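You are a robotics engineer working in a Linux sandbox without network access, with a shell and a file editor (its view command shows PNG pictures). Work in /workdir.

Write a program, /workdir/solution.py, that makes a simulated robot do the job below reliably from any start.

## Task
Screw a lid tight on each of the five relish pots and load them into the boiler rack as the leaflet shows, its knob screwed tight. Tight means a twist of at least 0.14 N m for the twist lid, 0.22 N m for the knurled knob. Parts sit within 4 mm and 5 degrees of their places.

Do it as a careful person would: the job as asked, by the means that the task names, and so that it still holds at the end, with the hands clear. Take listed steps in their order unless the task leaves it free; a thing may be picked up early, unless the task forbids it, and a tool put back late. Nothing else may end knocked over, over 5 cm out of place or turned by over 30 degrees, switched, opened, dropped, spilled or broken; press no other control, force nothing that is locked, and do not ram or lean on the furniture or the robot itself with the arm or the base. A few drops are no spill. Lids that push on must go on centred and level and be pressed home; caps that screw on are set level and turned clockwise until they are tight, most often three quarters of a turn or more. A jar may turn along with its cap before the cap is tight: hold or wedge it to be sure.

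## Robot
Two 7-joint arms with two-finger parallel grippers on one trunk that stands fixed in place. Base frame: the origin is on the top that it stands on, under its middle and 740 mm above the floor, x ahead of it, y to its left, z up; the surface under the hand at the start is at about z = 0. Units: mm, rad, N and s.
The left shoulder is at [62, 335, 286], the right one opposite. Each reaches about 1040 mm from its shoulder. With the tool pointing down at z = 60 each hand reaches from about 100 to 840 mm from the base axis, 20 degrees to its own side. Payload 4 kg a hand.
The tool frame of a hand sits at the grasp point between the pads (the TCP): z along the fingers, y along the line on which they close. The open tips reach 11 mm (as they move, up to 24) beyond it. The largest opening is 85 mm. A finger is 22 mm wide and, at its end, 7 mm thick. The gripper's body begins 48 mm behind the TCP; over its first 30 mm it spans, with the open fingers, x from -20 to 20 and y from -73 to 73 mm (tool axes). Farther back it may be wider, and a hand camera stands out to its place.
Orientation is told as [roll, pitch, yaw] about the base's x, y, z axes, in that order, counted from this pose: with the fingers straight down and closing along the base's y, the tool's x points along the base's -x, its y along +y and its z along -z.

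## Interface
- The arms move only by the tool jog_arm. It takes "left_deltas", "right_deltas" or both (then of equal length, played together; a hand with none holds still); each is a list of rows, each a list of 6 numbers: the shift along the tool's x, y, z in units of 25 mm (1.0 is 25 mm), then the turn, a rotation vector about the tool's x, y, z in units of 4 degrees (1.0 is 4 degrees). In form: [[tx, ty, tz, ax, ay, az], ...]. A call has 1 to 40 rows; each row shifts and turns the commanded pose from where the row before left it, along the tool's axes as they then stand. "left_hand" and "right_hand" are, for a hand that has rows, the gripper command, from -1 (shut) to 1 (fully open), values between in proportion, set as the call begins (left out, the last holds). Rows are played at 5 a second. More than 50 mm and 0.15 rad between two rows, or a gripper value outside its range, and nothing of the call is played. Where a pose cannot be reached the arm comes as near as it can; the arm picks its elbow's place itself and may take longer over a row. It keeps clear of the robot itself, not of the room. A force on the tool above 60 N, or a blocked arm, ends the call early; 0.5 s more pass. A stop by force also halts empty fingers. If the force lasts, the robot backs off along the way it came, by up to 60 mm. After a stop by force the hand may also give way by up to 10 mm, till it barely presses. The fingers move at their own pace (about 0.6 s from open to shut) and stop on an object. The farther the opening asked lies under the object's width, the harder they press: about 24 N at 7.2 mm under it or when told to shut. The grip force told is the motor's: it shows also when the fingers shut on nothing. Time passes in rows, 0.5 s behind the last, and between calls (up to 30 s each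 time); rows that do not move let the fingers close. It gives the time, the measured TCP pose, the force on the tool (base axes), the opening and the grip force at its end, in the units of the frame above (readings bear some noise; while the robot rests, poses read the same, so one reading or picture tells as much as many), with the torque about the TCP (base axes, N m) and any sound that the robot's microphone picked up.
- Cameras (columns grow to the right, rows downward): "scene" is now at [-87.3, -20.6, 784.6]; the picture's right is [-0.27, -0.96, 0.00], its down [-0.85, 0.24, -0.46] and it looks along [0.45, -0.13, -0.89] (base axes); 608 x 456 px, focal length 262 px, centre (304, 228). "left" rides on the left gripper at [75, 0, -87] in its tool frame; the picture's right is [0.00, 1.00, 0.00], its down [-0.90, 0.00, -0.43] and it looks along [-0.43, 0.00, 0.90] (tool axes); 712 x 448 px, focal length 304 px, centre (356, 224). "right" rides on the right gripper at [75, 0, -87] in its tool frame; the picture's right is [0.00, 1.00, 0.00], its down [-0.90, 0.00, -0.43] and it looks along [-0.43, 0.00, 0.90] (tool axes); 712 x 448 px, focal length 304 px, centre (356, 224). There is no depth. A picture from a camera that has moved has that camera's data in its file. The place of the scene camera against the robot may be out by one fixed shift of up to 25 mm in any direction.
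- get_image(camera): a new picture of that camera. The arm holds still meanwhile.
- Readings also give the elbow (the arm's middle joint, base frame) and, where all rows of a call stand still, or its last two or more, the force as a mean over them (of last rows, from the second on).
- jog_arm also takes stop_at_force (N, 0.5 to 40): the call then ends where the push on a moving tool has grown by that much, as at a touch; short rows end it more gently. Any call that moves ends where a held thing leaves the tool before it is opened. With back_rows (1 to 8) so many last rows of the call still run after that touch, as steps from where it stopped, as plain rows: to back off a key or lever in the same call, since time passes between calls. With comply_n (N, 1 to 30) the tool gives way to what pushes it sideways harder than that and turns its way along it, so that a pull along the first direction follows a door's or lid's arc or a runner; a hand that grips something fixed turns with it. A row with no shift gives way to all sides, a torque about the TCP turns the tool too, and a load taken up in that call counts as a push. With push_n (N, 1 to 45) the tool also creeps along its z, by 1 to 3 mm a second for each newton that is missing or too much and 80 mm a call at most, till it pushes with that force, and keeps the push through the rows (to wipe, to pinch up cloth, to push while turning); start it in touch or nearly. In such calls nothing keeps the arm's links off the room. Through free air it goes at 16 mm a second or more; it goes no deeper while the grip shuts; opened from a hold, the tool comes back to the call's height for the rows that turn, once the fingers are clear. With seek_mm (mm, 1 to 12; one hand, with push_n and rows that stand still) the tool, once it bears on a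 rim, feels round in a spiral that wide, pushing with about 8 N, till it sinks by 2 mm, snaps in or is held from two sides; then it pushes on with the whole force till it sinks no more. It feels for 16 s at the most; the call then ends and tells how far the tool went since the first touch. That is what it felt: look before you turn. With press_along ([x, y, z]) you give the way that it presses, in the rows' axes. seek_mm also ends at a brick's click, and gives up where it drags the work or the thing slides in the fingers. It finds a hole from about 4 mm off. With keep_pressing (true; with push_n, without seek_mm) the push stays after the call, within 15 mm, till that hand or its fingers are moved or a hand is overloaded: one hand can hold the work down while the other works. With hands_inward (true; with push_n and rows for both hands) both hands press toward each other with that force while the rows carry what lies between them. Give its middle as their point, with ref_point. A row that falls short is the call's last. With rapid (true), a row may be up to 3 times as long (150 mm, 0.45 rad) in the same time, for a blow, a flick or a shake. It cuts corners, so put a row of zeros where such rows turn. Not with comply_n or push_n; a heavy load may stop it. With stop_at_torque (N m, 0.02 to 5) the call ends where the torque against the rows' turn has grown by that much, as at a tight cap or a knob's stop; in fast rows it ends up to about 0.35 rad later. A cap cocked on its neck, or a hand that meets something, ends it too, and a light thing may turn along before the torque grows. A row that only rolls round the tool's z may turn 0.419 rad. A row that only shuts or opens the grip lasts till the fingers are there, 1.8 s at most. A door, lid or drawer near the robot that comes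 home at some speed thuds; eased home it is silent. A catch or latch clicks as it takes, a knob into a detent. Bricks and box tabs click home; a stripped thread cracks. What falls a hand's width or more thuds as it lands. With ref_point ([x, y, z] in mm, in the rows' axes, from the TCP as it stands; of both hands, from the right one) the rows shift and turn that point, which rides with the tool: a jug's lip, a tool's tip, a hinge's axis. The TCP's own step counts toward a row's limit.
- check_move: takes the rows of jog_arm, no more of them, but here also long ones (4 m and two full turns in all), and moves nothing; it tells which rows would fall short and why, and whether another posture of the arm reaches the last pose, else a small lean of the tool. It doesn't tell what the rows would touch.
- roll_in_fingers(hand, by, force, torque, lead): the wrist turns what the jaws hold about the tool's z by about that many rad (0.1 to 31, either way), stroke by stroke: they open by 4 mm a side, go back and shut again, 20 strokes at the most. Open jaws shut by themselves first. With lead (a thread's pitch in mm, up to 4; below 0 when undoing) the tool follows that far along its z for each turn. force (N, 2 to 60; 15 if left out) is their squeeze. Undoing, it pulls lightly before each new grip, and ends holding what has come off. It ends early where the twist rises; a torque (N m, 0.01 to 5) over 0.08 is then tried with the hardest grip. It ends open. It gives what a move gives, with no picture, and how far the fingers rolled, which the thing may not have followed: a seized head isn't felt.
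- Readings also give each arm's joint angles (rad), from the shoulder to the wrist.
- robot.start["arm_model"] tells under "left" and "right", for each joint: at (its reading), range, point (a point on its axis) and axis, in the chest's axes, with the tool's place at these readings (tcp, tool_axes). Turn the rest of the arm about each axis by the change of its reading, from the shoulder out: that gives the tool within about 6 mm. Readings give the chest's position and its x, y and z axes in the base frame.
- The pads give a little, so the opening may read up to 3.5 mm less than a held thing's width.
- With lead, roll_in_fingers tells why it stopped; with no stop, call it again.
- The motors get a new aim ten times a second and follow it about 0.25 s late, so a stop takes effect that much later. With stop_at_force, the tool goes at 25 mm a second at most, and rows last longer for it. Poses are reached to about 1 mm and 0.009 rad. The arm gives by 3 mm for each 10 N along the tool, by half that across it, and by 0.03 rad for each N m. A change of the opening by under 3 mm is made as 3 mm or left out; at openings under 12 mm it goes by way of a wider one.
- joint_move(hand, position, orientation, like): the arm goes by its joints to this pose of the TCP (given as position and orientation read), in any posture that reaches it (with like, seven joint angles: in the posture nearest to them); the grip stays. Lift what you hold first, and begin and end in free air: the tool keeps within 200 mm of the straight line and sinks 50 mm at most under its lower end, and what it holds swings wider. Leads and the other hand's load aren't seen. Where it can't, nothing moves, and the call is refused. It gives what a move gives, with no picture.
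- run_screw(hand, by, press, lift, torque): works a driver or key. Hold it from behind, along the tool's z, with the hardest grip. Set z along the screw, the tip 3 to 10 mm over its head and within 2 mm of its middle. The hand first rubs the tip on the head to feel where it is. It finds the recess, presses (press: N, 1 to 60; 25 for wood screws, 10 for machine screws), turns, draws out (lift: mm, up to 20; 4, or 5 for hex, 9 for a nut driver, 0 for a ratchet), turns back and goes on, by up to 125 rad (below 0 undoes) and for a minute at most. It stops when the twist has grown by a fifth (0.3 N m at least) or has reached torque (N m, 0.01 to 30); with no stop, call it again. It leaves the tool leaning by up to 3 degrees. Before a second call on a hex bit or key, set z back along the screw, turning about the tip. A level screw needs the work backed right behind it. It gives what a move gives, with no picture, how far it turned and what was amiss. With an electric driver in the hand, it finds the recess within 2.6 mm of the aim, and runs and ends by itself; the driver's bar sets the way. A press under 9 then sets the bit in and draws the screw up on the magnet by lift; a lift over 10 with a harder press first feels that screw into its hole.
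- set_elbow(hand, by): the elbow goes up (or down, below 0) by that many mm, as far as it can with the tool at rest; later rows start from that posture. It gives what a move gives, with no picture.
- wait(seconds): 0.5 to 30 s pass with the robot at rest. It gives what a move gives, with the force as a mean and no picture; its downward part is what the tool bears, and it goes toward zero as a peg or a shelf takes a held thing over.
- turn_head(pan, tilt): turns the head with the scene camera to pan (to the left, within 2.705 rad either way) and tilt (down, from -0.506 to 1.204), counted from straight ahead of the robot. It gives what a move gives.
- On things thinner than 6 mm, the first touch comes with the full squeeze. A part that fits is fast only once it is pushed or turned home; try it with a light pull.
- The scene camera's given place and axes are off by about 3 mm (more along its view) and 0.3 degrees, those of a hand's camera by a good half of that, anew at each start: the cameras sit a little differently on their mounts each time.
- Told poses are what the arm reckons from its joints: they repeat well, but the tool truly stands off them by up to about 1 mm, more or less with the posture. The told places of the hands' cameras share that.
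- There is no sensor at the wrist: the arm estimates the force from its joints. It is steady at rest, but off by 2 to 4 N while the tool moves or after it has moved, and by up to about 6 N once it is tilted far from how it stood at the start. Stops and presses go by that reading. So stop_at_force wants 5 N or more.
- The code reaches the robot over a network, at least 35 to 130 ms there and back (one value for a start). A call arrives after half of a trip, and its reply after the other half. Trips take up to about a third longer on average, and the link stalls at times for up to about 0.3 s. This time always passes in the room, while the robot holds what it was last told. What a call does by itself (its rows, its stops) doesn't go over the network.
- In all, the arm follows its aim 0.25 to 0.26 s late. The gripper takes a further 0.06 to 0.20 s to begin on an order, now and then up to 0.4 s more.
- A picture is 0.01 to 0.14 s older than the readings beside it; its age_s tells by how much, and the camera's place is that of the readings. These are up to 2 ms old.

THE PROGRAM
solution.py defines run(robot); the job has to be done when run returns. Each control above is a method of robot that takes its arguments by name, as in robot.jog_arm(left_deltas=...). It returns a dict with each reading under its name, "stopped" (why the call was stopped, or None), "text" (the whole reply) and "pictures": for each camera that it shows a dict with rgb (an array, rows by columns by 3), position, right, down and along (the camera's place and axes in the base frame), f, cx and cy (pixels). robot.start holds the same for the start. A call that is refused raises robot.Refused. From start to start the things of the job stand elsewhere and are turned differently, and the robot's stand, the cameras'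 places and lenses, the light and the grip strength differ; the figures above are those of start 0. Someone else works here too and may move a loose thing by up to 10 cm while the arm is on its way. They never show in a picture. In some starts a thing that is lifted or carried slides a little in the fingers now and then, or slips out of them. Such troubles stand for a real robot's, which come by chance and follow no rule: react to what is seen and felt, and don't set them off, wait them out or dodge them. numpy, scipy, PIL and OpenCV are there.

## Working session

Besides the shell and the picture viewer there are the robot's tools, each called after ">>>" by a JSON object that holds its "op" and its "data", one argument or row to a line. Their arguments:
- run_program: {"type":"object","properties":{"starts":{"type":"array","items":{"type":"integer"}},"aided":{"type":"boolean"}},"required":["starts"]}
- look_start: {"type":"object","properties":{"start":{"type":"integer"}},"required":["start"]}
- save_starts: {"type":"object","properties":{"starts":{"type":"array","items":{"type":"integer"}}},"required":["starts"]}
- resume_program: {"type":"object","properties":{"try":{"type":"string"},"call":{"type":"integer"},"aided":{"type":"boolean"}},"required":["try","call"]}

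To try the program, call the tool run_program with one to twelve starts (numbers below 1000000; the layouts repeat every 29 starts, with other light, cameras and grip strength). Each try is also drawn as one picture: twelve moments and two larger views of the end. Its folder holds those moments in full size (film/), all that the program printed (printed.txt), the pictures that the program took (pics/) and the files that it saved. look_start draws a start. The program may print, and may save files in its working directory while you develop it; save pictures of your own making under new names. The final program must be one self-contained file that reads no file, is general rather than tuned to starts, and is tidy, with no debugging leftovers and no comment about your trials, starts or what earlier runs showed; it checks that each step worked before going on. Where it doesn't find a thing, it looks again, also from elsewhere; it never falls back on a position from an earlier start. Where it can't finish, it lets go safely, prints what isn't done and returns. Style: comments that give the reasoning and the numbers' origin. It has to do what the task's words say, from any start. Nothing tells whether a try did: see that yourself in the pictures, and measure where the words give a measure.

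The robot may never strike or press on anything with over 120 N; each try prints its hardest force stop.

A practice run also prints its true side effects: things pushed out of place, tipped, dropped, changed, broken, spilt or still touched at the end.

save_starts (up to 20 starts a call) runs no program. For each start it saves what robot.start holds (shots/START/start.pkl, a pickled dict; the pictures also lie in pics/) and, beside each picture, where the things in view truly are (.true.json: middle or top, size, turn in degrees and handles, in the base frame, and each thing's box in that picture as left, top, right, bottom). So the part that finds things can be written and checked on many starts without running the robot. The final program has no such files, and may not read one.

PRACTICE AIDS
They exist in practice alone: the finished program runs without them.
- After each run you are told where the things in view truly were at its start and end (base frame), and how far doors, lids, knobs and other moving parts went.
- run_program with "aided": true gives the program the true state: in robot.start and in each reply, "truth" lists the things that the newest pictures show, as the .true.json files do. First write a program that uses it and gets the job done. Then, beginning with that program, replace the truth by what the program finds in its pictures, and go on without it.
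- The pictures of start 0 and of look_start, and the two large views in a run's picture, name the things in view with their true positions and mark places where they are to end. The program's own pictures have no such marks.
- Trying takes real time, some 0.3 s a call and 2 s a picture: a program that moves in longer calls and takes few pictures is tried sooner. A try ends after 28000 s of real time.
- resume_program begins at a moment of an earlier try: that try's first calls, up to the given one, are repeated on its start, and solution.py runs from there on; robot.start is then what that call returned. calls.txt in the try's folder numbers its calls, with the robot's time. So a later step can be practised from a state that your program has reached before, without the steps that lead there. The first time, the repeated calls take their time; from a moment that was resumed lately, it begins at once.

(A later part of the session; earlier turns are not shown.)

View /workdir/v/a.png

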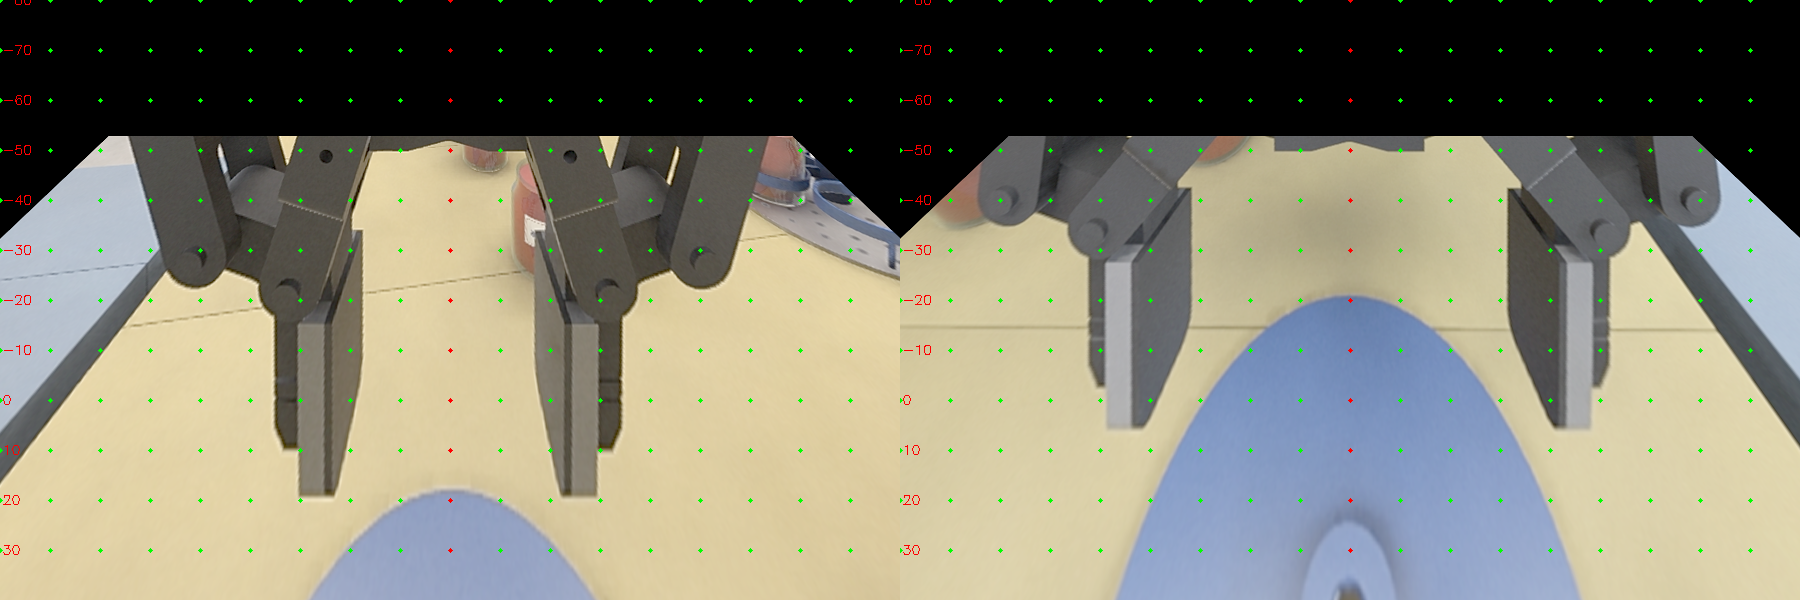

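```bash
mkdir -p /workdir/src && cd /workdir && cat > src/1_model.py <<'EOF'
"""Load the boiler rack in the leaflet's order: divider, pots, lids, clamp disc, knob.

Lengths are in mm, angles in rad, and places in the base frame, with the table at z = 0.
The parts' sizes were measured in close pictures and with the fingers' opening.
"""
from dataclasses import dataclass
from math import acos, atan2, cos, pi, radians, sin, sqrt

import cv2
import numpy as np
from scipy.optimize import least_squares
from scipy.spatial.transform import Rotation

UP = np.array([0.0, 0.0, 1.0])


class Trouble(Exception):
    """A step did not go as it should; the message says how."""


def heading(angle):
    return np.array([cos(angle), sin(angle), 0.0])


def wrap(angle, period=2 * pi):
    return (angle + period / 2) % period - period / 2


def apart(a, b):
    """Distance between two places as seen from above."""
    return float(np.hypot(a[0] - b[0], a[1] - b[1]))


def circle(radius, z, count):
    angles = np.arange(count) * 2 * pi / count
    return np.column_stack([radius * np.cos(angles), radius * np.sin(angles), np.full(count, z)])


# ---------------------------------------------------------------------------- the parts

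@dataclass(frozen=True)
class Kind:
    name: str
    count: int
    solids: tuple        # stacked cylinders (radius, top) that enclose it
    width: float = 0.0   # what the opening reads when it is held
    tips: float = 0.0    # height of the fingertips over its foot when it is held

    @property
    def radius(self):
        return self.solids[0][0]

    @property
    def height(self):
        return self.solids[-1][1]


RACK = Kind("rack", 1, ((94, 4), (7, 103)))
# Taken by the hub, with the tips clear of the rings and the palm clear of the rack's stud.
DIVIDER = Kind("divider", 1, ((88, 29), (12.5, 52)), width=24, tips=33)
# Taken by the body, which ends 50 up, with the tips over the divider's rings.
POT = Kind("pot", 5, ((27, 68),), width=54, tips=33)
# The fingers thicken 5 mm over their tips; held so high, they pass over the neighbouring lids.
LID = Kind("lid", 5, ((26.5, 11),), width=52, tips=3.5)
DISC = Kind("disc", 1, ((69.5, 3), (13, 18)), width=26, tips=5)
KNOB = Kind("knob", 1, ((18, 33),), width=36, tips=15)
KINDS = (RACK, DIVIDER, POT, LID, DISC, KNOB)

FIFTH = 2 * pi / 5
RING_ORBIT = 56.0              # from the divider's hub to the middle of a ring
RING_TO_HOLES = radians(-18)   # the leaflet shows the rings so far from the rack's straight rows of holes
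PLATE_TOP, POST_TOP, STUD_TOP = 4.0, 75.0, 103.0
LID_STARTS, LID_HOME = 66.3, 63.3   # a lid's foot where its thread begins, and half a turn later
KNOB_STARTS = 100.7                 # the knob's foot where its thread begins
KNOB_PITCH = 1.25                   # M8


@dataclass(eq=False)
class Thing:
    kind: Kind
    foot: np.ndarray     # the middle of its underside
    angle: float = 0.0   # towards a ring (divider) or along a straight row of holes (rack)
    blur: float = 0.0    # how far off its place may be

    def ring(self, index):
        return self.foot + RING_ORBIT * heading(self.angle + index * FIFTH)


# ---------------------------------------------------------------------------- the arms

# From the robot's arm model: the shoulder, the three lengths from there to the TCP, and the
# distances from shoulder to wrist that the elbow's range leaves, less a margin.
SHOULDER = np.array([60.0, 330.0, 286.0])
UPPER_ARM, FOREARM, HAND = 421.0, 314.0, 310.0
NEAREST, FARTHEST = 255.0, 722.0
WIDE_OPEN = 85.0
PAD_HALF_WIDTH = 11.0


def tip_reach(opening):
    """How far the fingertips lie beyond the TCP: they swing on 57 mm links, from 11 to 24."""
    return 10.7 + 0.96 * (sqrt(57.15 ** 2 - (opening / 2 - 4.9) ** 2) - 43)


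@dataclass(frozen=True)
class Pose:
    """A tool pose whose fingers close level, so that a held thing stays upright.

    yaw is the heading of the camera's side; with lean the fingers point that way.
    """
    at: np.ndarray
    yaw: float
    lean: float = 0.0

    @property
    def axes(self):
        x = heading(self.yaw) * cos(self.lean) + UP * sin(self.lean)
        z = heading(self.yaw) * sin(self.lean) - UP * cos(self.lean)
        return np.column_stack([x, heading(self.yaw - pi / 2), z])

    def moved(self, shift):
        return Pose(self.at + shift, self.yaw, self.lean)

    def raised(self, by):
        return self.moved(UP * by)

    def level(self, z):
        return self.raised(z - self.at[2])


def holding(kind, foot, yaw, lean):
    """The pose in which the pads' middle line, 10 mm behind the tips, crosses the thing's axis."""
    crossing = foot + UP * (kind.tips + PAD_HALF_WIDTH * abs(sin(lean)) + 10 * cos(lean))
    pose = Pose(crossing, yaw, lean)
    return pose.moved(-pose.axes[:, 2] * (tip_reach(kind.width) - 10))


def line(start, end, step=40.0):
    """Poses along a straight move, within a row's limits of 50 mm and 0.15 rad."""
    turn = np.hypot(end.yaw - start.yaw, end.lean - start.lean)
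    count = int(max(np.linalg.norm(end.at - start.at) / step, turn / 0.125)) + 1
    return [Pose(start.at + (end.at - start.at) * s, start.yaw + (end.yaw - start.yaw) * s,
                 start.lean + (end.lean - start.lean) * s) for s in np.arange(1, count + 1) / count]


def hand_spheres(opening):
    """Spheres (x, y, z, radius) in tool axes that stand for the fingers, body, camera and wrist."""
    tip, face = tip_reach(opening), opening / 2
    half = [(x, face + 3.5, tip - back, 3.5) for x in (-8, 0, 8) for back in (3.5, 12, 22, 33)]
    half += [(x, face + 9, tip - back, 5) for x in (-3, 3) for back in (10, 20, 30, 40)]
    half += [(x, face + out, tip - back, 8) for x in (-8, 8) for out, back in ((12, 44), (26, 50))]
    half += [(x, y, z, 13) for x in (-8, 8) for y in (20, 40, 60) for z in (-60, -80)]
    half += [(x, y, -92, 20) for x in (50, 78) for y in (10, 30)]
    middle = [(0, 0, -60, 13), (0, 0, -105, 40)] + [(0, 0, z, 46) for z in (-150, -200, -250, -HAND)]
    return np.array(half + [(x, -y, z, r) for x, y, z, r in half] + middle, float)


@dataclass
class Load:
    thing: Thing
    offset: np.ndarray   # its foot in tool axes
    lean: float          # the tool's lean, with which it stands upright
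    angle: float         # its angle less the tool's yaw


class Arm:
    def __init__(self, link, name):
        self.link, self.name = link, name
        self.side = 1 if name == "left" else -1
        self.shoulder = SHOULDER * [1, self.side, 1]
        self.load = None
        self.opening = WIDE_OPEN
        self.aim_at, self.aim_axes = self.at, self.axes
        self.yaw = atan2(self.axes[1, 0], self.axes[0, 0])

    def reading(self, name):
        return np.array(self.link.readings[f"{self.name}_{name}"], float)

    @property
    def at(self):
        return self.reading("position")

    @property
    def axes(self):
        return Rotation.from_euler("xyz", self.reading("orientation")).as_matrix() @ np.diag([-1.0, 1, -1])

    @property
    def width(self):
        return float(self.reading("grip_width"))

    @property
    def pose(self):
        """The commanded pose."""
        x = self.aim_axes[:, 0]
        return Pose(self.aim_at, self.yaw + wrap(atan2(x[1], x[0]) - self.yaw), np.arcsin(x[2]))

    def azimuth(self, place):
        """The heading from the shoulder. With that yaw the last joint is in the middle of its range."""
        return atan2(place[1] - self.shoulder[1], place[0] - self.shoulder[0])

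    def easiest(self, place, yaw, period):
        """Of the yaws that differ by the period, the one that twists the wrist least."""
        return self.azimuth(place) + wrap(yaw - self.azimuth(place), period)

    def joints(self, pose):
        """Elbow and wrist with the elbow straight up, or None if the pose is out of reach."""
        along = pose.axes[:, 2]
        wrist = pose.at - HAND * along
        span = np.linalg.norm(wrist - self.shoulder)
        if not NEAREST < span < FARTHEST or apart(wrist, self.shoulder) < 120:
            return None
        out = (wrist - self.shoulder) / span
        up = (UP - out * out[2]) / sqrt(1 - out[2] ** 2)
        ahead = (span ** 2 + UPPER_ARM ** 2 - FOREARM ** 2) / (2 * span)
        elbow = self.shoulder + out * ahead + up * sqrt(UPPER_ARM ** 2 - ahead ** 2)
        # The wrist bends by 2.04 rad at most.
        return (elbow, wrist) if (wrist - elbow) @ along > FOREARM * cos(1.98) else None

    def spheres(self, pose, opening, load=None):
        """Spheres for the hand with its load and for the arm, or None if out of reach."""
        joints = self.joints(pose)
        if joints is None:
            return None
        hand = hand_spheres(opening)
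        hand[:, :3] = pose.at + hand[:, :3] @ pose.axes.T
        if load:
            foot = pose.at + pose.axes @ load.offset
            radius, top = load.thing.kind.solids[0]
            rim = [circle(r - 3, z, int(r / 3)) for r in np.arange(radius, 10, -20) for z in (3, top)]
            rim = foot + np.vstack(rim)
            hand = np.vstack([hand, np.column_stack([rim, np.full(len(rim), 3)])])
        elbow, wrist = joints
        links = np.vstack([np.linspace((self.shoulder + elbow) / 2, elbow, 5), np.linspace(elbow, wrist, 7)])
        return hand, np.column_stack([links, np.full(len(links), 46)])

    def pose_for(self, foot, yaw):
        """The pose that puts the load's foot there."""
        pose = Pose(foot, yaw, self.load.lean)
        return pose.moved(-pose.axes @ self.load.offset)

    def load_foot(self):
        return self.at + self.axes @ self.load.offset

    def rows(self, poses):
        at, axes, rows = self.aim_at, self.aim_axes, []
        for pose in poses:
            turn = Rotation.from_matrix(axes.T @ pose.axes).as_rotvec(degrees=True)
            rows.append([*(axes.T @ (pose.at - at) / 25), *(turn / 4)])
            at, axes = pose.at, pose.axes
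        return np.array(rows).tolist()

    def play(self, rows, **options):
        """Play rows and keep track of the commanded pose. Returns why it stopped, or None."""
        stopped = self.link.call("jog_arm", **{f"{self.name}_deltas": rows}, **options)["stopped"]
        for row in np.array(rows):
            self.aim_at = self.aim_at + self.aim_axes @ row[:3] * 25
            self.aim_axes = self.aim_axes @ Rotation.from_rotvec(row[3:] * 4, degrees=True).as_matrix()
        # The tool scatters by half a mm round its aim, so a reading corrects the reckoned aim
        # only in part. After a stop or a larger miss the reading is all there is to go by.
        miss = Rotation.from_matrix(self.aim_axes.T @ self.axes).as_rotvec()
        lost = stopped or np.linalg.norm(self.at - self.aim_at) > 2 or np.linalg.norm(miss) > 0.02
        trust = 1.0 if lost else 0.3
        self.aim_at = self.aim_at + trust * (self.at - self.aim_at)
        self.aim_axes = self.aim_axes @ Rotation.from_rotvec(trust * miss).as_matrix()
        # The last joint's reading tells which way round the wrist is wound.
        self.yaw = self.azimuth(self.at) - 0.5 * self.side * self.reading("joint angles")[6]
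        return stopped

    def follow(self, poses):
        """Move through free air. Two rows of rest at the end let the next picture be still."""
        poses = poses + poses[-1:] * 2
        for first in range(0, len(poses), 40):
            stopped = self.play(self.rows(poses[first:first + 40]))
            if stopped:
                raise Trouble(f"the {self.name} arm {stopped}")

    def go(self, pose, step=30.0, within=4.0):
        """Move in a straight line, and correct until the tool is within so many mm."""
        for _ in range(4):
            self.follow(line(self.pose, pose, step))
            if np.linalg.norm(self.at - pose.at) < within:
                return
        if np.linalg.norm(self.at - pose.at) > 4:
            raise Trouble(f"the {self.name} hand did not get to its aim")

    def feel(self, pose):
        """Move until something is touched; 7 N is over the 4 N that the estimate may be off."""
        step = max(2.0, np.linalg.norm(pose.at - self.aim_at) / 38)
        return bool(self.play(self.rows(line(self.pose, pose, step)), stop_at_force=7))

    def spin(self, angle, per_row, **options):
        """Turn clockwise, as seen from above, about the tool's own axis."""
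        count = int(np.ceil(abs(angle) / per_row))
        return self.play([[0, 0, 0, 0, 0, float(np.degrees(angle)) / count / 4]] * count, **options)

    def press(self, force, **options):
        """Push straight down on the spot."""
        return self.play([[0] * 6] * 5, push_n=force, press_along=(-self.aim_axes[2]).tolist(), **options)

    def grip(self, opening):
        self.opening = opening
        self.play([[0] * 6] * 4, **{f"{self.name}_hand": 2 * opening / WIDE_OPEN - 1})

    def can_follow(self, poses):
        """Ask the robot, which also knows its own body and its present posture."""
        rows = self.rows(poses[:-1][::len(poses) // 39 + 1] + poses[-1:])
        return "every row is in reach" in self.link.call("check_move", **{f"{self.name}_deltas": rows})["text"]

    def lift_elbow(self):
        """Jogging lets the elbow stray sideways, towards the wall or the mast: bring it back up."""
        joints = self.joints(self.pose)
        if joints and np.linalg.norm(self.reading("elbow") - joints[0]) > 90:
            self.link.call("set_elbow", hand=self.name, by=300)
            self.aim_at, self.aim_axes = self.at, self.axes

    def unwind(self, pose):
        """Go by the joints to an upright pose, with the elbow up and the wrist untwisted."""
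        elbow, wrist = self.joints(pose)
        upper, fore = (elbow - self.shoulder) / UPPER_ARM, (wrist - elbow) / FOREARM
        raised, bent = atan2(upper @ heading(pose.yaw), upper[2]), acos(upper @ fore)
        self.link.call("joint_move", hand=self.name, position=pose.at.tolist(),
                       orientation=[0, 0, wrap(pose.yaw + pi)],
                       like=[-self.side * pose.yaw, raised, 0, bent, 0, pi - raised - bent, 0])
        self.aim_at, self.aim_axes, self.yaw = self.at, self.axes, pose.yaw


class Link:
    """The robot and its newest readings."""

    def __init__(self, robot):
        self.robot, self.readings = robot, robot.start

    def call(self, control, **arguments):
        try:
            reply = getattr(self.robot, control)(**arguments)
        except self.robot.Refused as refusal:
            raise Trouble(f"{control} was refused: {refusal}") from refusal
        if "left_position" in reply:
            self.readings = reply
        return reply


EOF
cat > src/3_room.py <<'EOF'
# ---------------------------------------------------------------------------- the room

# The mast as the hand cameras show it: a foot with a plate on it, and a pole that leans back.
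MAST_FOOT = ((0, 0, 52, 118), (50, 0, 38, 118))
MAST_POLE = np.column_stack([np.linspace((0, 0, 110), (-130, 0, 760), 24), np.full(24, 30)])
FIXED_MARGIN = 12.0   # kept, over and above, from what is not a part: these places are known less well


def cylinder_gap(spheres, cylinders):
    """The least gap between spheres and cylinders (x, y, radius, top) that stand on the table."""
    if not len(cylinders):
        return np.inf
    cylinders = np.asarray(cylinders, float)
    out = np.linalg.norm(spheres[:, None, :2] - cylinders[:, :2], axis=2) - cylinders[:, 2]
    over = spheres[:, None, 2] - cylinders[:, 3]
    gap = np.where((out > 0) & (over > 0), np.hypot(out, over), np.maximum(out, over))
    return (gap - spheres[:, 3:]).min()


def sphere_gap(a, b):
    return (np.linalg.norm(a[:, None, :3] - b[:, :3], axis=2) - a[:, 3:] - b[:, 3]).min()


class Room:
    """What is known of the surroundings, and the ways through them."""

    def __init__(self, arms):
        self.arms = arms
        self.table = self.leaflet = None
        self.loose = []    # things on the table, the rack among them
        self.loaded = []   # things in the rack
        self.parked = {}   # the spheres of each arm in its parking place

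    def known(self, kind, things=None):
        return [thing for thing in (self.loose if things is None else things) if thing.kind is kind]

    def gap(self, arm, poses, opening, load=None, ignore=()):
        """The least room that the arm has in these poses, with the other arm parked."""
        bodies = [arm.spheres(pose, opening, load) for pose in poses]
        if any(body is None for body in bodies):
            return -np.inf
        hand, links = (np.vstack(part) for part in zip(*bodies))
        whole = np.vstack([hand, links])
        parts = [(*thing.foot[:2], radius, thing.foot[2] + top)
                 for thing in self.loose + self.loaded if thing not in ignore
                 for radius, top in thing.kind.solids]
        bases = [(*other.shoulder[:2], 48, 335) for other in self.arms]
        fixed = [cylinder_gap(hand, [*MAST_FOOT, *bases]), sphere_gap(whole, MAST_POLE)]
        fixed += [sphere_gap(whole, spheres) for other, spheres in self.parked.items() if other is not arm]
        if self.leaflet:
            fixed.append((self.leaflet.distance(whole[:, :3]) - whole[:, 3]).min())
            fixed.append(self.wall_gap(np.vstack([hand, links[links[:, 2] > 520]])))
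        return min(cylinder_gap(hand, parts), min(fixed) - FIXED_MARGIN)

    def wall_gap(self, spheres):
        """The wall stands at least 30 mm behind that edge of the table which lies behind the leaflet."""
        normal, limit = max(self.table.edges, key=lambda edge: edge[0] @ self.leaflet.back)
        return (limit + 30 - spheres[:, :3] @ normal - spheres[:, 3]).min()

    def ways(self, arm, goal, step):
        """Clear ways up, across and down to the goal, the low and direct ones first.

        The way across is even in azimuth, distance and twist as seen from the shoulder, which
        keeps it in reach and never winds the wrist past its stop.
        """
        def polar(pose, z):
            azimuth = arm.azimuth(pose.at)
            return np.array([azimuth, apart(pose.at, arm.shoulder), z, pose.yaw - azimuth, pose.lean])

        def cartesian(azimuth, distance, z, twist, lean):
            return Pose(arm.shoulder + distance * heading(azimuth), azimuth + twist, lean).level(z)

        start = arm.pose
        opening = arm.load.thing.kind.width if arm.load else arm.opening
        lowest = max(start.at[2], goal.at[2])
        for z in [lowest, *np.arange(lowest + 35, 440, 35)]:
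            first, last = polar(start, z), polar(goal, z)
            for detour in (None, 330, 480, 190):
                corners = [first, last]
                if detour:
                    corners[1:1] = [np.where([0, 1, 0, 0, 0], detour, corner) for corner in corners]
                across = [start.level(z)]
                for a, b in zip(corners, corners[1:]):
                    pieces = int(abs(b[0] - a[0]) / 0.3) + 1
                    for corner in np.linspace(a, b, pieces + 1)[1:]:
                        across += line(across[-1], cartesian(*corner), step)
                up, down = line(start, across[0], step), line(across[-1], goal, step)
                if (self.gap(arm, across, opening, arm.load) > 8
                        and self.gap(arm, up + down, opening, arm.load) > -FIXED_MARGIN / 2):
                    yield up + across[1:] + down

    def free_places(self, thing):
        """Places on the table with room round them for the thing and a hand, and how much room."""
        places = self.table.grid(25, margin=thing.kind.radius + 30)
        others = [(*other.foot[:2], other.kind.radius) for other in self.loose if other is not thing]
        others = np.array(others + [(*arm.shoulder[:2], 48) for arm in self.arms] + [(20, 0, 70)])
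        room = (np.linalg.norm(places[:, None, :2] - others[:, :2], axis=2) - others[:, 2]).min(axis=1)
        room = np.minimum(room, self.leaflet.distance(places)) - thing.kind.radius
        return [(place, space) for place, space in zip(places, room) if space > 20]


EOF
cat > src/4_job.py <<'EOF'
# ---------------------------------------------------------------------------- the job

LEANS = np.radians([0, -10, 12, -20, 24, 34, 42, 50, 58, 65])   # tried in turn until a thing is in reach
LOOK_BACK = 130.0   # from so far behind a grasp the hand camera shows the largest part whole
SPARE = 16.0        # the fingers come down so much wider than the thing


@dataclass
class Grasp:
    arm: Arm
    pose: Pose
    merit: float


class Job:
    def __init__(self, robot):
        self.link = Link(robot)
        self.arms = [Arm(self.link, "left"), Arm(self.link, "right")]
        self.room = Room(self.arms)
        self.eyes = Eyes(self.link, self.room)
        self.parking = {}
        self.rack = self.divider = self.disc = None
        self.pots = {}     # by the number of their ring
        self.lidded = set()

    def steps(self):
        return ([("finding the parts", self.begin), ("the divider", self.set_divider)]
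                + [(f"pot {n + 1}", self.set_pot) for n in range(POT.count)]
                + [(f"lid {n + 1}", self.set_lid) for n in range(LID.count)]
                + [("the clamp disc", self.set_disc), ("the knob", self.set_knob)])

    # ------------------------------------------------------------------ moving about

    def travel(self, arm, goal):
        """Park the other arm, then take a clear way to the goal."""
        for other in self.arms:
            if other is not arm and other in self.parking:
                self.park(other)
        self.take_way(arm, goal)

    def take_way(self, arm, goal):
        for _, way in zip(range(6), self.room.ways(arm, goal, 28.0 if arm.load else 40.0)):
            if arm.can_follow(way):
                arm.follow(way)
                arm.lift_elbow()
                return arm.go(goal) if np.linalg.norm(arm.at - goal.at) > 4 else None
        raise Trouble(f"no clear way for the {arm.name} arm")

    def park(self, arm):
        if np.linalg.norm(arm.at - self.parking[arm].at) > 10:
            self.take_way(arm, self.parking[arm])

    @staticmethod
    def aloft(arm, outward, distance=380.0, lean=0.0):
        """A pose high over the leaflet, so many degrees to the arm's own side."""
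        azimuth = arm.side * radians(outward)
        return Pose(arm.shoulder + distance * heading(azimuth), azimuth, lean).level(400)

    # ------------------------------------------------------------------ finding things

    def begin(self):
        """Find the table, the leaflet and the parts, and true up the hand cameras on the rack."""
        for arm in self.arms:
            # Straight up first; turned inwards, the hand is then clear of a wall on either side.
            arm.go(arm.pose.level(400))
        for arm in sorted(self.arms, key=lambda arm: arm.side * arm.at[1], reverse=True):
            arm.unwind(self.aloft(arm, -10))
        pictures = [self.eyes.from_head(pan, 1.15) for pan in (-0.6, 0.6, 0.0)]
        for arm in self.arms:
            pictures.append(self.eyes.from_hand(arm))
            arm.go(self.aloft(arm, -10, 560, radians(35)))
            pictures.append(self.eyes.from_hand(arm))
            arm.go(self.aloft(arm, -10))
        self.eyes.map_room(pictures)
        for arm in self.arms:
            poses = [self.aloft(arm, outward) for outward in (25, 10, 0, -10, -20)]
            self.parking[arm] = next(
                (pose for pose in poses if self.room.wall_gap(np.vstack(arm.spheres(pose, WIDE_OPEN)[0])) > 60),
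                poses[-1])
            self.room.parked[arm] = np.vstack(arm.spheres(self.parking[arm], WIDE_OPEN))[::3] + [0, 0, 0, 15]
        self.search(KINDS)
        for arm in self.arms:
            self.true_up(arm)
        if not self.rack:
            raise Trouble("the rack is out of reach")

    def search(self, kinds):
        """Look from further places until all the parts of these kinds are accounted for."""
        def complete():
            things = self.room.loose + self.room.loaded
            return all(len(self.room.known(kind, things)) >= kind.count for kind in kinds)

        views = [(outward, distance, lean) for distance, lean in ((420, 0), (600, 25), (280, 0), (760, 45))
                 for outward in (-40, 30, -10, -75)]
        for view in views:
            for arm in self.arms:
                if complete():
                    return
                pose = self.aloft(arm, view[0], view[1], radians(view[2])).level(330)
                if self.room.gap(arm, [pose], WIDE_OPEN) > 10:
                    self.travel(arm, pose)
                    self.eyes.update(self.eyes.from_hand(arm))

    def true_up(self, arm):
        """Look at the rack from two opposite sides: the camera's own error changes sign between them."""
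        pictures = []
        for _ in range(5):
            if not self.room.known(RACK):
                self.search([RACK])
            if not self.room.known(RACK):
                raise Trouble("no rack in sight")
            rack = self.room.known(RACK)[0]
            twist = radians(80 if pictures else -80)
            pose = Pose(rack.foot + UP * 175, arm.azimuth(rack.foot) + twist)
            if self.room.gap(arm, [pose], WIDE_OPEN) < 10:
                return
            self.travel(arm, pose)
            picture = self.eyes.from_hand(arm)
            self.eyes.update(picture)
            if rack not in self.room.loose or apart(rack.foot, pose.at) > 12 and pictures:
                pictures = []
            elif self.eyes.measure(picture, rack):
                self.rack = rack
                pictures.append(picture)
            if len(pictures) == 2:
                return self.eyes.calibrate(arm, pictures, rack)
        raise Trouble("could not measure the rack")

    # ------------------------------------------------------------------ picking up and putting down

    def room_at(self, arm, pose, opening, ignore):
        """The least gap on the way straight down to a pose."""
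        return self.room.gap(arm, [pose.raised(z) for z in (0, 20, 50, 90)], opening, ignore=ignore)

    def grasp(self, arm, thing, foot, lean):
        """The roomiest grasp with this lean on the thing at that place, or None."""
        grasps = []
        for twist in range(-45, 46, 15) if lean else range(-105, 106, 15):
            pose = holding(thing.kind, foot, arm.azimuth(foot) + radians(twist), lean)
            if arm.joints(pose):
                gap = min(self.room_at(arm, pose, thing.kind.width + SPARE, [thing]),
                          self.room.gap(arm, [self.looking(pose)], WIDE_OPEN, ignore=[thing]) - 8)
                # Room beyond 14 mm is no gain; twist, lean and a long reach all cost accuracy.
                merit = min(gap, 14) - 0.04 * abs(twist) - 15 * abs(lean) - 0.01 * apart(foot, arm.shoulder)
                if gap > 2:
                    grasps.append(Grasp(arm, pose, merit))
        return max(grasps, key=lambda grasp: grasp.merit, default=None)

    @staticmethod
    def looking(pose):
        return pose.moved(-LOOK_BACK * pose.axes[:, 2])

    def plan(self, thing, serves):
        """A grasp for the thing, and a place to set it down first if no hand can take it straight in.

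        serves(arm, lean) tells whether a hand that holds it so can put it into the rack.
        """
        grasps = []
        for arm in self.arms:
            found = (self.grasp(arm, thing, thing.foot, lean) for lean in LEANS)
            grasps += [grasp for _, grasp in zip(range(2), filter(None, found))]
        grasps.sort(key=lambda grasp: -grasp.merit)
        for grasp in grasps:
            if serves(grasp.arm, grasp.pose.lean):
                return grasp, None
        takers = [arm for arm in self.arms if serves(arm, 0.0)]
        for grasp in grasps:
            place = self.resting_place(thing, grasp.arm, grasp.pose.lean, takers)
            if place:
                return grasp, place
        raise Trouble(f"the {thing.kind.name} cannot be brought to the rack")

    def resting_place(self, thing, arm, lean, takers):
        """A free place and yaw where this hand can set the thing down and one of the takers take it."""
        def cost(entry):
            return apart(entry[0], thing.foot) + apart(entry[0], self.rack.foot) - 4 * min(entry[1], 60)

        def well_in_reach(taker, place):
            return 300 < apart(place, taker.shoulder) < 650

        for place, _ in sorted(self.room.free_places(thing), key=cost):
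            if any(well_in_reach(taker, place) for taker in takers):
                giving = self.grasp(arm, thing, place, lean)
                if giving and any(self.grasp(taker, thing, place, 0.0) for taker in takers):
                    return place, giving.pose.yaw
        return None

    def fetch(self, kind, serves):
        """Get a thing of that kind into a hand that can put it into the rack; returns that hand."""
        near = self.rack.foot
        for _ in range(8):
            if not self.room.known(kind):
                self.search([kind])
            if not self.room.known(kind):
                raise Trouble(f"no {kind.name} in sight")
            thing = min(self.room.known(kind), key=lambda thing: apart(thing.foot, near))
            near = thing.foot
            grasp, stopover = self.plan(thing, serves)
            if self.pick(grasp, thing):
                if not stopover:
                    return grasp.arm
                self.put_down(grasp.arm, *stopover)
                near = thing.foot
        raise Trouble(f"could not get hold of a {kind.name}")

    def pick(self, grasp, thing):
        """Look, grasp and lift. False if the thing was not where it was thought to be."""
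        arm, kind, expected = grasp.arm, thing.kind, thing.foot
        if arm.opening < WIDE_OPEN:
            arm.grip(WIDE_OPEN)
        self.travel(arm, self.looking(grasp.pose))
        picture = self.eyes.from_hand(arm)
        self.eyes.update(picture)
        if thing not in self.room.loose or apart(thing.foot, expected) > 20:
            return False
        if not self.eyes.measure(picture, thing):
            self.room.loose.remove(thing)
            return False
        pose = holding(kind, thing.foot, grasp.pose.yaw, grasp.pose.lean)
        if self.room_at(arm, pose, kind.width + SPARE, [thing]) < 1:
            return False
        # One more look with the tips just over it, since someone may have moved it meanwhile.
        arm.go(pose.level(arm.at[2]), within=8)
        arm.grip(kind.width + SPARE)
        arm.go(pose.raised(kind.height - kind.tips + 14), within=0.8)
        picture = self.eyes.from_hand(arm)
        if not self.eyes.confirm(picture, thing) or (arm.feel(pose) and arm.feel(pose)):
            arm.go(pose.raised(LOOK_BACK * 0.7))
            return False
        arm.grip(0)
        if abs(arm.width - kind.width) > 3.5:
            arm.grip(kind.width + SPARE)
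            arm.go(pose.raised(LOOK_BACK * 0.7))
            return False
        # The pads have drawn it to the middle between them.
        offset = arm.axes.T @ (thing.foot - arm.at) * [1, 0, 1]
        arm.load = Load(thing, offset, pose.lean, thing.angle - pose.yaw)
        self.room.loose.remove(thing)
        arm.go(pose.raised(40), step=10)
        return True

    def check_hold(self, arm):
        """Take a picture and allow for any sliding in the fingers; returns the picture."""
        picture = self.eyes.from_hand(arm)
        if abs(arm.width - arm.load.thing.kind.width) > 3.5 or not self.eyes.measure_load(picture, arm):
            raise Trouble(f"the {arm.load.thing.kind.name} has slipped in the fingers")
        return picture

    def put_down(self, arm, place, yaw):
        self.travel(arm, arm.pose_for(place + UP * 40, yaw))
        arm.go(arm.pose_for(place + UP * 22, yaw))
        for _ in range(3):
            if not arm.feel(arm.pose_for(place - UP * 4, yaw)) or arm.load_foot()[2] < 3:
                break
        thing = self.let_go(arm, SPARE)
        thing.foot[2], thing.blur = 0.0, 3.0
        self.room.loose.append(thing)
        arm.go(arm.pose.raised(90))

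    @staticmethod
    def let_go(arm, spare):
        thing = arm.load.thing
        thing.foot, thing.angle = arm.load_foot(), arm.pose.yaw + arm.load.angle
        arm.load = None
        arm.grip(thing.kind.width + spare)
        return thing

    # ------------------------------------------------------------------ work at the rack

    def reaches(self, arm, kind, foot, yaws, lean=0.0):
        """Whether the hand has room to hold a thing at this seat, and over it, in all these yaws."""
        poses = [holding(kind, foot, yaw, lean) for yaw in yaws]
        poses += [pose.level(205) for pose in poses]
        return self.room.gap(arm, poses, kind.width + SPARE, ignore=[self.rack, *self.room.loaded]) > 3

    def bring(self, arm, aim, height, back=0.0):
        """Carry the load over its seat, and measure the rack and the hold there.

        aim() gives the seat and the yaw from what is known of the rack; so does this call.
        """
        for _ in range(4):
            seat, yaw = aim()
            self.travel(arm, arm.pose_for(seat, yaw).level(height).moved(-back * heading(yaw)))
            picture = self.check_hold(arm)
            if self.eyes.measure_rack(picture, self.rack, self.divider) and apart(aim()[0], seat) < 10:
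                return picture
        raise Trouble("could not measure the rack")

    def insert(self, arm, seat, yaw, entry):
        """Lower the load to its seat. entry is the height of its foot where it could first catch."""
        arm.go(arm.pose_for(seat, yaw).level(arm.at[2]), within=8)
        arm.go(arm.pose_for(seat, yaw).raised(entry - seat[2] + 7), within=0.6)
        for attempt in range(4):
            arm.feel(arm.pose.raised(seat[2] - 3 - arm.load_foot()[2]))
            if arm.load_foot()[2] < seat[2] + 2.5:
                return
            if attempt < 3:
                arm.press(8, seek_mm=3 + attempt)
        raise Trouble(f"the {arm.load.thing.kind.name} does not go down to its seat")

    def leave(self, arm, spare):
        """Let go of the seated load and draw back; returns it and a picture of the rack."""
        thing = self.let_go(arm, spare)
        self.room.loaded.append(thing)
        arm.go(arm.pose.level(185))
        return thing, self.eyes.from_hand(arm)

    def set_divider(self):
        def serves(arm, lean):
            yaws = arm.azimuth(self.rack.foot) + np.array([-FIFTH, 0, FIFTH]) / 2
            return self.reaches(arm, DIVIDER, self.rack.foot + UP * PLATE_TOP, yaws, lean)

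        def aim():
            yaw = arm.easiest(self.rack.foot, self.rack.angle + RING_TO_HOLES - arm.load.angle, FIFTH)
            return self.rack.foot + UP * PLATE_TOP, yaw

        arm = self.fetch(DIVIDER, serves)
        self.bring(arm, aim, 190)
        self.insert(arm, *aim(), entry=STUD_TOP - 10)
        self.divider, picture = self.leave(arm, SPARE)
        self.eyes.measure_rack(picture, self.rack, self.divider)

    def set_pot(self):
        def seat(arm, ring):
            # Only fingers that close across the ring's spoke fit between the post and the other pots.
            foot = self.divider.ring(ring)
            return foot, arm.easiest(foot, self.divider.angle + ring * FIFTH, pi)

        def rings(arm):
            seats = {ring: seat(arm, ring) for ring in range(5) if ring not in self.pots}
            return [ring for ring, (foot, yaw) in seats.items() if self.reaches(arm, POT, foot, [yaw])]

        arm = self.fetch(POT, lambda arm, lean: not lean and rings(arm))
        other = self.arms[arm is self.arms[0]]
        ring = min(rings(arm), key=lambda ring: ring in rings(other))
        self.bring(arm, lambda: seat(arm, ring), 190)
        self.insert(arm, *seat(arm, ring), entry=PLATE_TOP + 29)
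        self.pots[ring], picture = self.leave(arm, 7)
        self.eyes.measure_pot(picture, self.pots[ring])

    def set_lid(self):
        stroke = radians(170)   # the thread is half a turn long

        def seat(arm, ring):
            # The stroke is centred on the arm's reach and ends with the fingers between the other pots.
            foot = self.pots[ring].foot * [1, 1, 0] + UP * LID_STARTS
            end = arm.easiest(foot, self.divider.angle + ring * FIFTH + stroke / 2, pi / 2) - stroke / 2
            return foot, end + stroke

        def rings(arm):
            seats = {ring: seat(arm, ring) for ring in self.pots if ring not in self.lidded}
            return [ring for ring, (foot, yaw) in seats.items()
                    if self.reaches(arm, LID, foot, yaw - np.linspace(0, stroke, 5))]

        arm = self.fetch(LID, lambda arm, lean: not lean and rings(arm))
        other = self.arms[arm is self.arms[0]]
        ring = min(rings(arm), key=lambda ring: ring in rings(other))
        picture = self.bring(arm, lambda: seat(arm, ring), 205)
        self.eyes.measure_pot(picture, self.pots[ring])
        self.insert(arm, *seat(arm, ring), entry=PLATE_TOP + POT.height)
        arm.press(6)
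        arm.spin(stroke, radians(8), push_n=6)
        arm.play([[0, 0, -0.07, 0, 0, 0]])
        lid = self.let_go(arm, 7)
        self.room.loaded.append(lid)
        self.lidded.add(ring)
        self.tighten_lid(arm, lid)

    def tighten_lid(self, arm, lid):
        """Finish with the fingertips pressed on the lid.

        A pot spins in its ring at about 0.0125 N m for each newton that presses it down, so it
        takes more push than the pads can give by friction. 25 N holds it up to 0.3 N m.
        """
        opening = 34.0
        top = LID_HOME + LID.height + tip_reach(opening)
        over = Pose(lid.foot, arm.azimuth(lid.foot) + radians(40)).level(top + 14)
        arm.go(arm.pose.level(top + 14))
        arm.grip(opening)
        for _ in range(3):
            arm.go(over)
            arm.go(over.level(top + 5), within=0.8)
            arm.feel(over.level(top - 4))
            arm.press(25)
            tight = arm.spin(radians(70), radians(3), push_n=25, stop_at_torque=0.17)
            if tight:
                arm.spin(radians(12), radians(3), push_n=25)
            arm.play([[0, 0, -0.3, 0, 0, 0]] * 3)
            if tight:
                return arm.go(arm.pose.level(150))
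        raise Trouble("a lid does not get tight")

    def set_disc(self):
        def serves(arm, lean):
            return self.reaches(arm, DISC, self.rack.foot + UP * POST_TOP, [arm.azimuth(self.rack.foot)], lean)

        def aim():
            return self.rack.foot + UP * POST_TOP, arm.azimuth(self.rack.foot)

        arm = self.fetch(DISC, serves)
        # The disc hides what is under it, so the look is taken from beside the stud.
        self.bring(arm, aim, 175, back=-115 if arm.load.lean > 0.3 else 95)
        self.insert(arm, *aim(), entry=STUD_TOP)
        self.disc, picture = self.leave(arm, SPARE)

    def set_knob(self):
        stroke = radians(225)   # five of the knob's eight flats, so that each grip meets two

        def serves(arm, lean):
            yaws = arm.azimuth(self.rack.foot) + np.linspace(-stroke, stroke, 7) / 2
            return not lean and self.reaches(arm, KNOB, self.rack.foot + UP * (POST_TOP + DISC.height), yaws)

        def aim():
            return self.rack.foot + UP * KNOB_STARTS, arm.azimuth(self.rack.foot) + stroke / 2

        arm = self.fetch(KNOB, serves)
        self.bring(arm, aim, 195)
        self.insert(arm, *aim(), entry=STUD_TOP)
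        arm.press(5)
        arm.spin(stroke, radians(8), push_n=5)
        # A light pull meets the rack's weight only if the thread has taken.
        seated = arm.pose
        if not arm.feel(seated.raised(7)):
            raise Trouble("the knob's thread has not taken")
        arm.go(seated)
        knob = self.let_go(arm, 12)
        self.room.loaded.append(knob)
        start = Pose(seated.at, seated.yaw + stroke)
        for count in range(14):
            arm.spin(arm.pose.yaw - start.yaw, radians(20))
            arm.lift_elbow()
            arm.go(start.raised(-count * KNOB_PITCH * stroke / (2 * pi)))
            arm.grip(0)
            tight = arm.spin(stroke, radians(10), stop_at_torque=0.3)
            if tight:
                arm.spin(radians(5), radians(1.5))
            arm.grip(KNOB.width + 12)
            if tight:
                return arm.go(arm.pose.level(200))
        raise Trouble("the knob does not get tight")

    # ------------------------------------------------------------------ when a step fails

    def recover(self):
        """Empty the hands safely and raise them; a thing that fell is looked for anew."""
        for arm in self.arms:
            if arm.load and arm.width < arm.load.thing.kind.width - 8:
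                arm.load = None
            if arm.at[2] < 185:
                arm.go(arm.pose.level(185))
            if arm.load:
                place = self.resting_place(arm.load.thing, arm, arm.load.lean, self.arms)
                if not place:
                    raise Trouble(f"no free place for the {arm.load.thing.kind.name}")
                self.put_down(arm, *place)
            elif arm in self.parking and arm.at[2] < 390:
                arm.grip(WIDE_OPEN)
                self.eyes.update(self.eyes.from_hand(arm))

    def attempt(self, name, step):
        for _ in range(5):
            try:
                step()
                return True
            except Trouble as trouble:
                print(f"{name}: {trouble}")
            try:
                self.recover()
            except Trouble as trouble:
                print(f"{name}: {trouble}")
        return False

    def finish(self):
        for arm in self.parking:
            try:
                self.park(arm)
            except Trouble as trouble:
                print(f"drawing back: {trouble}")


def run(robot):
    job = Job(robot)
    steps = job.steps()
    while steps and job.attempt(*steps[0]):
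        steps.pop(0)
    job.finish()
    print("Not done: " + ", ".join(name for name, _ in steps) if steps else "The rack is loaded.")
EOF
cat > src/2_truth.py <<'EOF'
NAMES={'boiler rack':RACK,'ring divider':DIVIDER,'relish pot':POT,'twist lid':LID,'clamp disc':DISC,'knurled knob':KNOB}
def true_things(truth):
    out=[]
    for t in truth:
        if t['name'] in NAMES:
            k=NAMES[t['name']]; foot=np.array([*t['centre'][:2],t['foot_top_z'][0]],float); a=radians(t['yaw'])
            if k is DIVIDER: a-=pi/2; foot-=6.3*heading(a)
            out.append(Thing(k,foot,a)); out[-1].tilt=t['tilt']
    return out
class Table:
    def __init__(s,lo,hi):
        s.lo,s.hi=lo,hi
        s.edges=[(heading(0),hi[0]),(heading(pi/2),hi[1]),(heading(pi),-lo[0]),(heading(-pi/2),-lo[1])]
    def grid(s,step,margin):
        return np.array([(x,y,0.) for x in np.arange(s.lo[0]+margin,s.hi[0]-margin,step) for y in np.arange(s.lo[1]+margin,s.hi[1]-margin,step)])
@dataclass
class Leaflet:
    front: np.ndarray
    back: np.ndarray
    def distance(self,P):
        d=P-self.front; behind=d@self.back; side=np.abs(d@np.cross(UP,self.back))-210
        faces=np.stack([side,np.maximum(behind-193,d[:,2]*0.5-behind*0.866),d[:,2]-265])
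        return np.maximum(faces.max(0),np.linalg.norm(np.maximum(faces[:2],0),axis=0)*(faces[:2].max(0)>0)-1e9*(faces[:2].max(0)<=0))
class Eyes:
    def __init__(s,link,room): s.link,s.room=link,room
    def shot(s,cam):
        o=s.link.call('get_image',camera=cam); p=dict(o['pictures'][cam]); p['truth']=o['truth']; return p
    def from_head(s,pan,tilt):
        s.link.call('turn_head',pan=pan,tilt=tilt); return s.shot('scene')
    def from_hand(s,arm): return s.shot(arm.name)
    def map_room(s,pics):
        X,Y=np.meshgrid(np.arange(-500,1400,10.),np.arange(-1000,1000,10.),indexing='ij'); P=np.stack([X,Y,0*X],-1); m=np.zeros(X.shape)
        for c in pics:
            d=P-np.array(c['position']); z=np.maximum(d@np.array(c['along']),1)
            u=(c['cx']+c['f']*(d@np.array(c['right']))/z).astype('f4'); v=(c['cy']+c['f']*(d@np.array(c['down']))/z).astype('f4')
            im=cv2.remap(np.ascontiguousarray(c['rgb']),u,v,cv2.INTER_LINEAR).astype(float)+1
            m+=(im[...,2]/im[...,1]<0.8)&(im[...,0]/im[...,1]<1.28)&(im[...,1]>80)
            for t in c['truth']:
                if t['name']=='leaflet' and t['size'][0]==420 and np.hypot(*t['centre'][:2])<750 and t['centre'][0]>300:
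                    b=heading(radians(t['yaw'])+pi/2); s.room.leaflet=Leaflet(np.array([*t['centre'][:2],0])-96*b,b)
            s.update(c)
        m=cv2.morphologyEx((m>0).astype('u1'),cv2.MORPH_OPEN,np.ones((5,5)))
        n,lab,st,_=cv2.connectedComponentsWithStats(m); k=1+np.argmax(st[1:,4]); m=lab==k
        xs=X[:,0][m.sum(1)>20]; ys=Y[0][m.sum(0)>20]
        s.room.table=Table((xs.min(),ys.min()),(xs.max(),ys.max())); print('table',s.room.table.lo,s.room.table.hi,s.room.leaflet)
    def update(s,pic):
        seen=[t for t in true_things(pic['truth']) if t.foot[2]<2]
        for t in seen:
            k=[o for o in s.room.known(t.kind) if apart(o.foot,t.foot)<30]
            if k: k[0].foot,k[0].angle=t.foot,t.angle
            else:
                s.room.loose.append(t)
                old=[o for o in s.room.known(t.kind) if all(apart(o.foot,q.foot)>30 for q in seen)]
                if len(s.room.known(t.kind,s.room.loose+s.room.loaded))>t.kind.count and old: s.room.loose.remove(min(old,key=lambda o:apart(o.foot,t.foot)))
    def near(s,pic,kind,foot,d):
        k=[t for t in true_things(pic['truth']) if t.kind is kind and apart(t.foot,foot)<d]
        return min(k,key=lambda t:np.linalg.norm(t.foot-foot)) if k else None
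    def measure(s,pic,thing):
        t=s.near(pic,thing.kind,thing.foot,25)
        if t and t.tilt<10: thing.foot,thing.angle=t.foot*[1,1,0],t.angle; return True
    def confirm(s,pic,thing): return s.near(pic,thing.kind,thing.foot,3) is not None
    def calibrate(s,*a): pass
    def measure_load(s,pic,arm):
        t=s.near(pic,arm.load.thing.kind,arm.load_foot(),30)
        if not t: return False
        d=t.foot-arm.load_foot()
        print('LOAD',t.kind.name,d.round(1),'tilt',t.tilt,'ang',round(np.degrees(wrap(t.angle-arm.pose.yaw-arm.load.angle)),1))
        if np.linalg.norm(d)>1.8: arm.load.offset=arm.axes.T@(t.foot-arm.at)*[1,0,1]
        return t.tilt<4 and (d[2]>-4 or t.kind is not LID)
    def measure_rack(s,pic,rack,divider):
        t=s.near(pic,RACK,rack.foot,130)
        if t: rack.foot,rack.angle=t.foot,t.angle
        if divider:
            t=s.near(pic,DIVIDER,rack.foot,30)
            if t: divider.foot,divider.angle=rack.foot+UP*4,divider.angle+wrap(t.angle-divider.angle,FIFTH)
        return True
    def measure_pot(s,pic,pot):
        t=s.near(pic,POT,pot.foot,20)
        if t: pot.foot=t.foot
        return bool(t)

EOF
cat > src/9_dev.py <<'EOF'


# ======== development logging ========
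import json as _json, time as _time, traceback as _tb
_SHORT={'boiler rack':'R','ring divider':'V','relish pot':'P','twist lid':'L','clamp disc':'D','knurled knob':'K'}
class _Proxy:
    def __init__(s,robot):
        s._r=robot; s.start=robot.start; s.Refused=robot.Refused; s.n=0; s.log=open('log.txt','w'); s.pics=open('pics.jsonl','w'); s.job=None; s.last=robot.start; s.step=''
    def say(s,*a): print(*a,file=s.log); s.log.flush()
    def __getattr__(s,name):
        def f(**k):
            who='/'.join(x.name for x in _tb.extract_stack()[:-1] if x.name not in ('call','play','follow','f','run','attempt','<module>','_run','<lambda>'))[-60:]
            try: o=getattr(s._r,name)(**k)
            except s.Refused as e:
                s.say('REFUSED',name,who,e); raise
            s.n+=1
            if name=='get_image':
                c=k['camera']; p=o['pictures'][c]; arm=[a for a in s.job.arms if a.name==c]
                ld=arm[0].load if arm else None
                rec=dict(n=s.n,step=s.step,who=who,cam=c,position=np.array(p['position']).tolist(),truth=o.get('truth'),
                  read={q:np.array(s.last[c+'_'+q]).tolist() for q in ('position','orientation','grip_width')} if arm else None,
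                  load=dict(kind=ld.thing.kind.name,offset=ld.offset.tolist(),lean=float(ld.lean),angle=float(ld.angle)) if ld else None,
                  things=[(t.kind.name,t.foot.tolist(),float(t.angle),t in s.job.room.loaded) for t in s.job.room.loose+s.job.room.loaded])
                print(_json.dumps(rec),file=s.pics); s.pics.flush(); s.say(s.n,'PIC',c,who)
            elif name=='check_move':
                if 'every row is in reach' not in o['text']: s.say(s.n,'CHECK',who,o['text'][:300].replace('\n',' | '))
            else:
                s.last=o
                h=k.get('hand') or ('left' if 'left_deltas' in k else 'right')
                ex=[l for l in o['text'].split('\n') if not l.startswith(('left_','right_','chest','clock','head','stopped')) and 'joints allow' not in l]
                opt={a:b for a,b in k.items() if 'deltas' not in a and a not in('hand','like','orientation','position','press_along')}
                rows=np.array(k.get(h+'_deltas',[[0]*6])).sum(0)*[25,25,25,4,4,4]
                tr=''
                if o.get('truth') and o[h+'_position'][2]<145:
                    tr=' '.join('%s(%d,%d,%d y%d t%d)'%(_SHORT[t['name']],*t['centre'][:2],t['foot_top_z'][0],t['yaw'],t['tilt']) for t in o['truth'] if t['name'] in _SHORT and (apart(t['centre'],o[h+'_position'])<25))
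                s.say(s.n,o['clock'],h[0],name[:5] if name!='jog_arm' else '',who.split('/',1)[-1][-34:],'dz%.0f a%.0f'%(rows[2],rows[5]),{a:round(b,2) for a,b in opt.items()} or '',o[h+'_position'],'F',o[h+'_wrist_force'],'Tz',o[h+'_ft_torque'][2],'w',o[h+'_grip_width'],o[h+'_gripper_force'],'q',np.round(o[h+'_joint angles'],1).tolist(),('STOP '+o['stopped'][:110]) if o['stopped'] else '',ex or '',tr)
            return o
        return f
_run=run
def run(robot):
    import builtins
    px=_Proxy(robot); t0=_time.time()
    init,att=Job.__init__,Job.attempt
    def i2(self,r): px.job=self; init(self,r)
    def a2(self,name,step):
        px.step=name; px.say('=====',name,'call',px.n,'real %.0f cpu %.0f'%(_time.time()-t0,_time.process_time())); return att(self,name,step)
    Job.__init__,Job.attempt=i2,a2
    def pr(*a,**k):
        if 'file' not in k:
            px.say('>>>',*a)
            if a and str(a[0]).isupper(): return
        builtins.print(*a,**k)
    globals()['print']=pr
    try: _run(px)
    except Exception:
        px.say(_tb.format_exc()); raise
    px.say('===== end call',px.n,'real %.0f cpu %.0f'%(_time.time()-t0,_time.process_time()))
    if px.last.get('truth') is not None:
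        o=robot.get_image(camera='scene')
        px.say('END',' '.join('%s(%d,%d,%d y%d t%d)'%(_SHORT[t['name']],*t['centre'][:2],t['foot_top_z'][0],t['yaw'],t['tilt']) for t in o['truth'] if t['name'] in _SHORT))
EOF
cat src/1_model.py src/2_truth.py src/3_room.py src/4_job.py src/9_dev.py > solution.py; python -c "import solution"; python - <<'EOF'
import pickle,numpy as np
d=pickle.load(open('/workdir/shots/27/start.pkl','rb'))
for h in ['left','right']:
    print(h,d[h+'_joint angles'],d[h+'_position'],d[h+'_orientation'],d['arm_model'][h]['axis'][0],d['arm_model'][h]['axis'][6])
EOF
```

```text
left [0.103, 0.288, -0.485, 1.384, 0.133, 1.501, 2.562] [435.7, 146.8, 359.2] [0.0, 0.0, 0.0] [0.0, 0.0, -1.0] [-0.0003, 0.0001, -1.0]
right [-0.225, 0.293, -0.812, 1.562, 0.215, 1.375, 2.534] [423.2, -181.1, 321.4] [0.004, -0.002, 0.0] [0.0, 0.0, 1.0] [-0.0011, -0.0026, 1.0]
```

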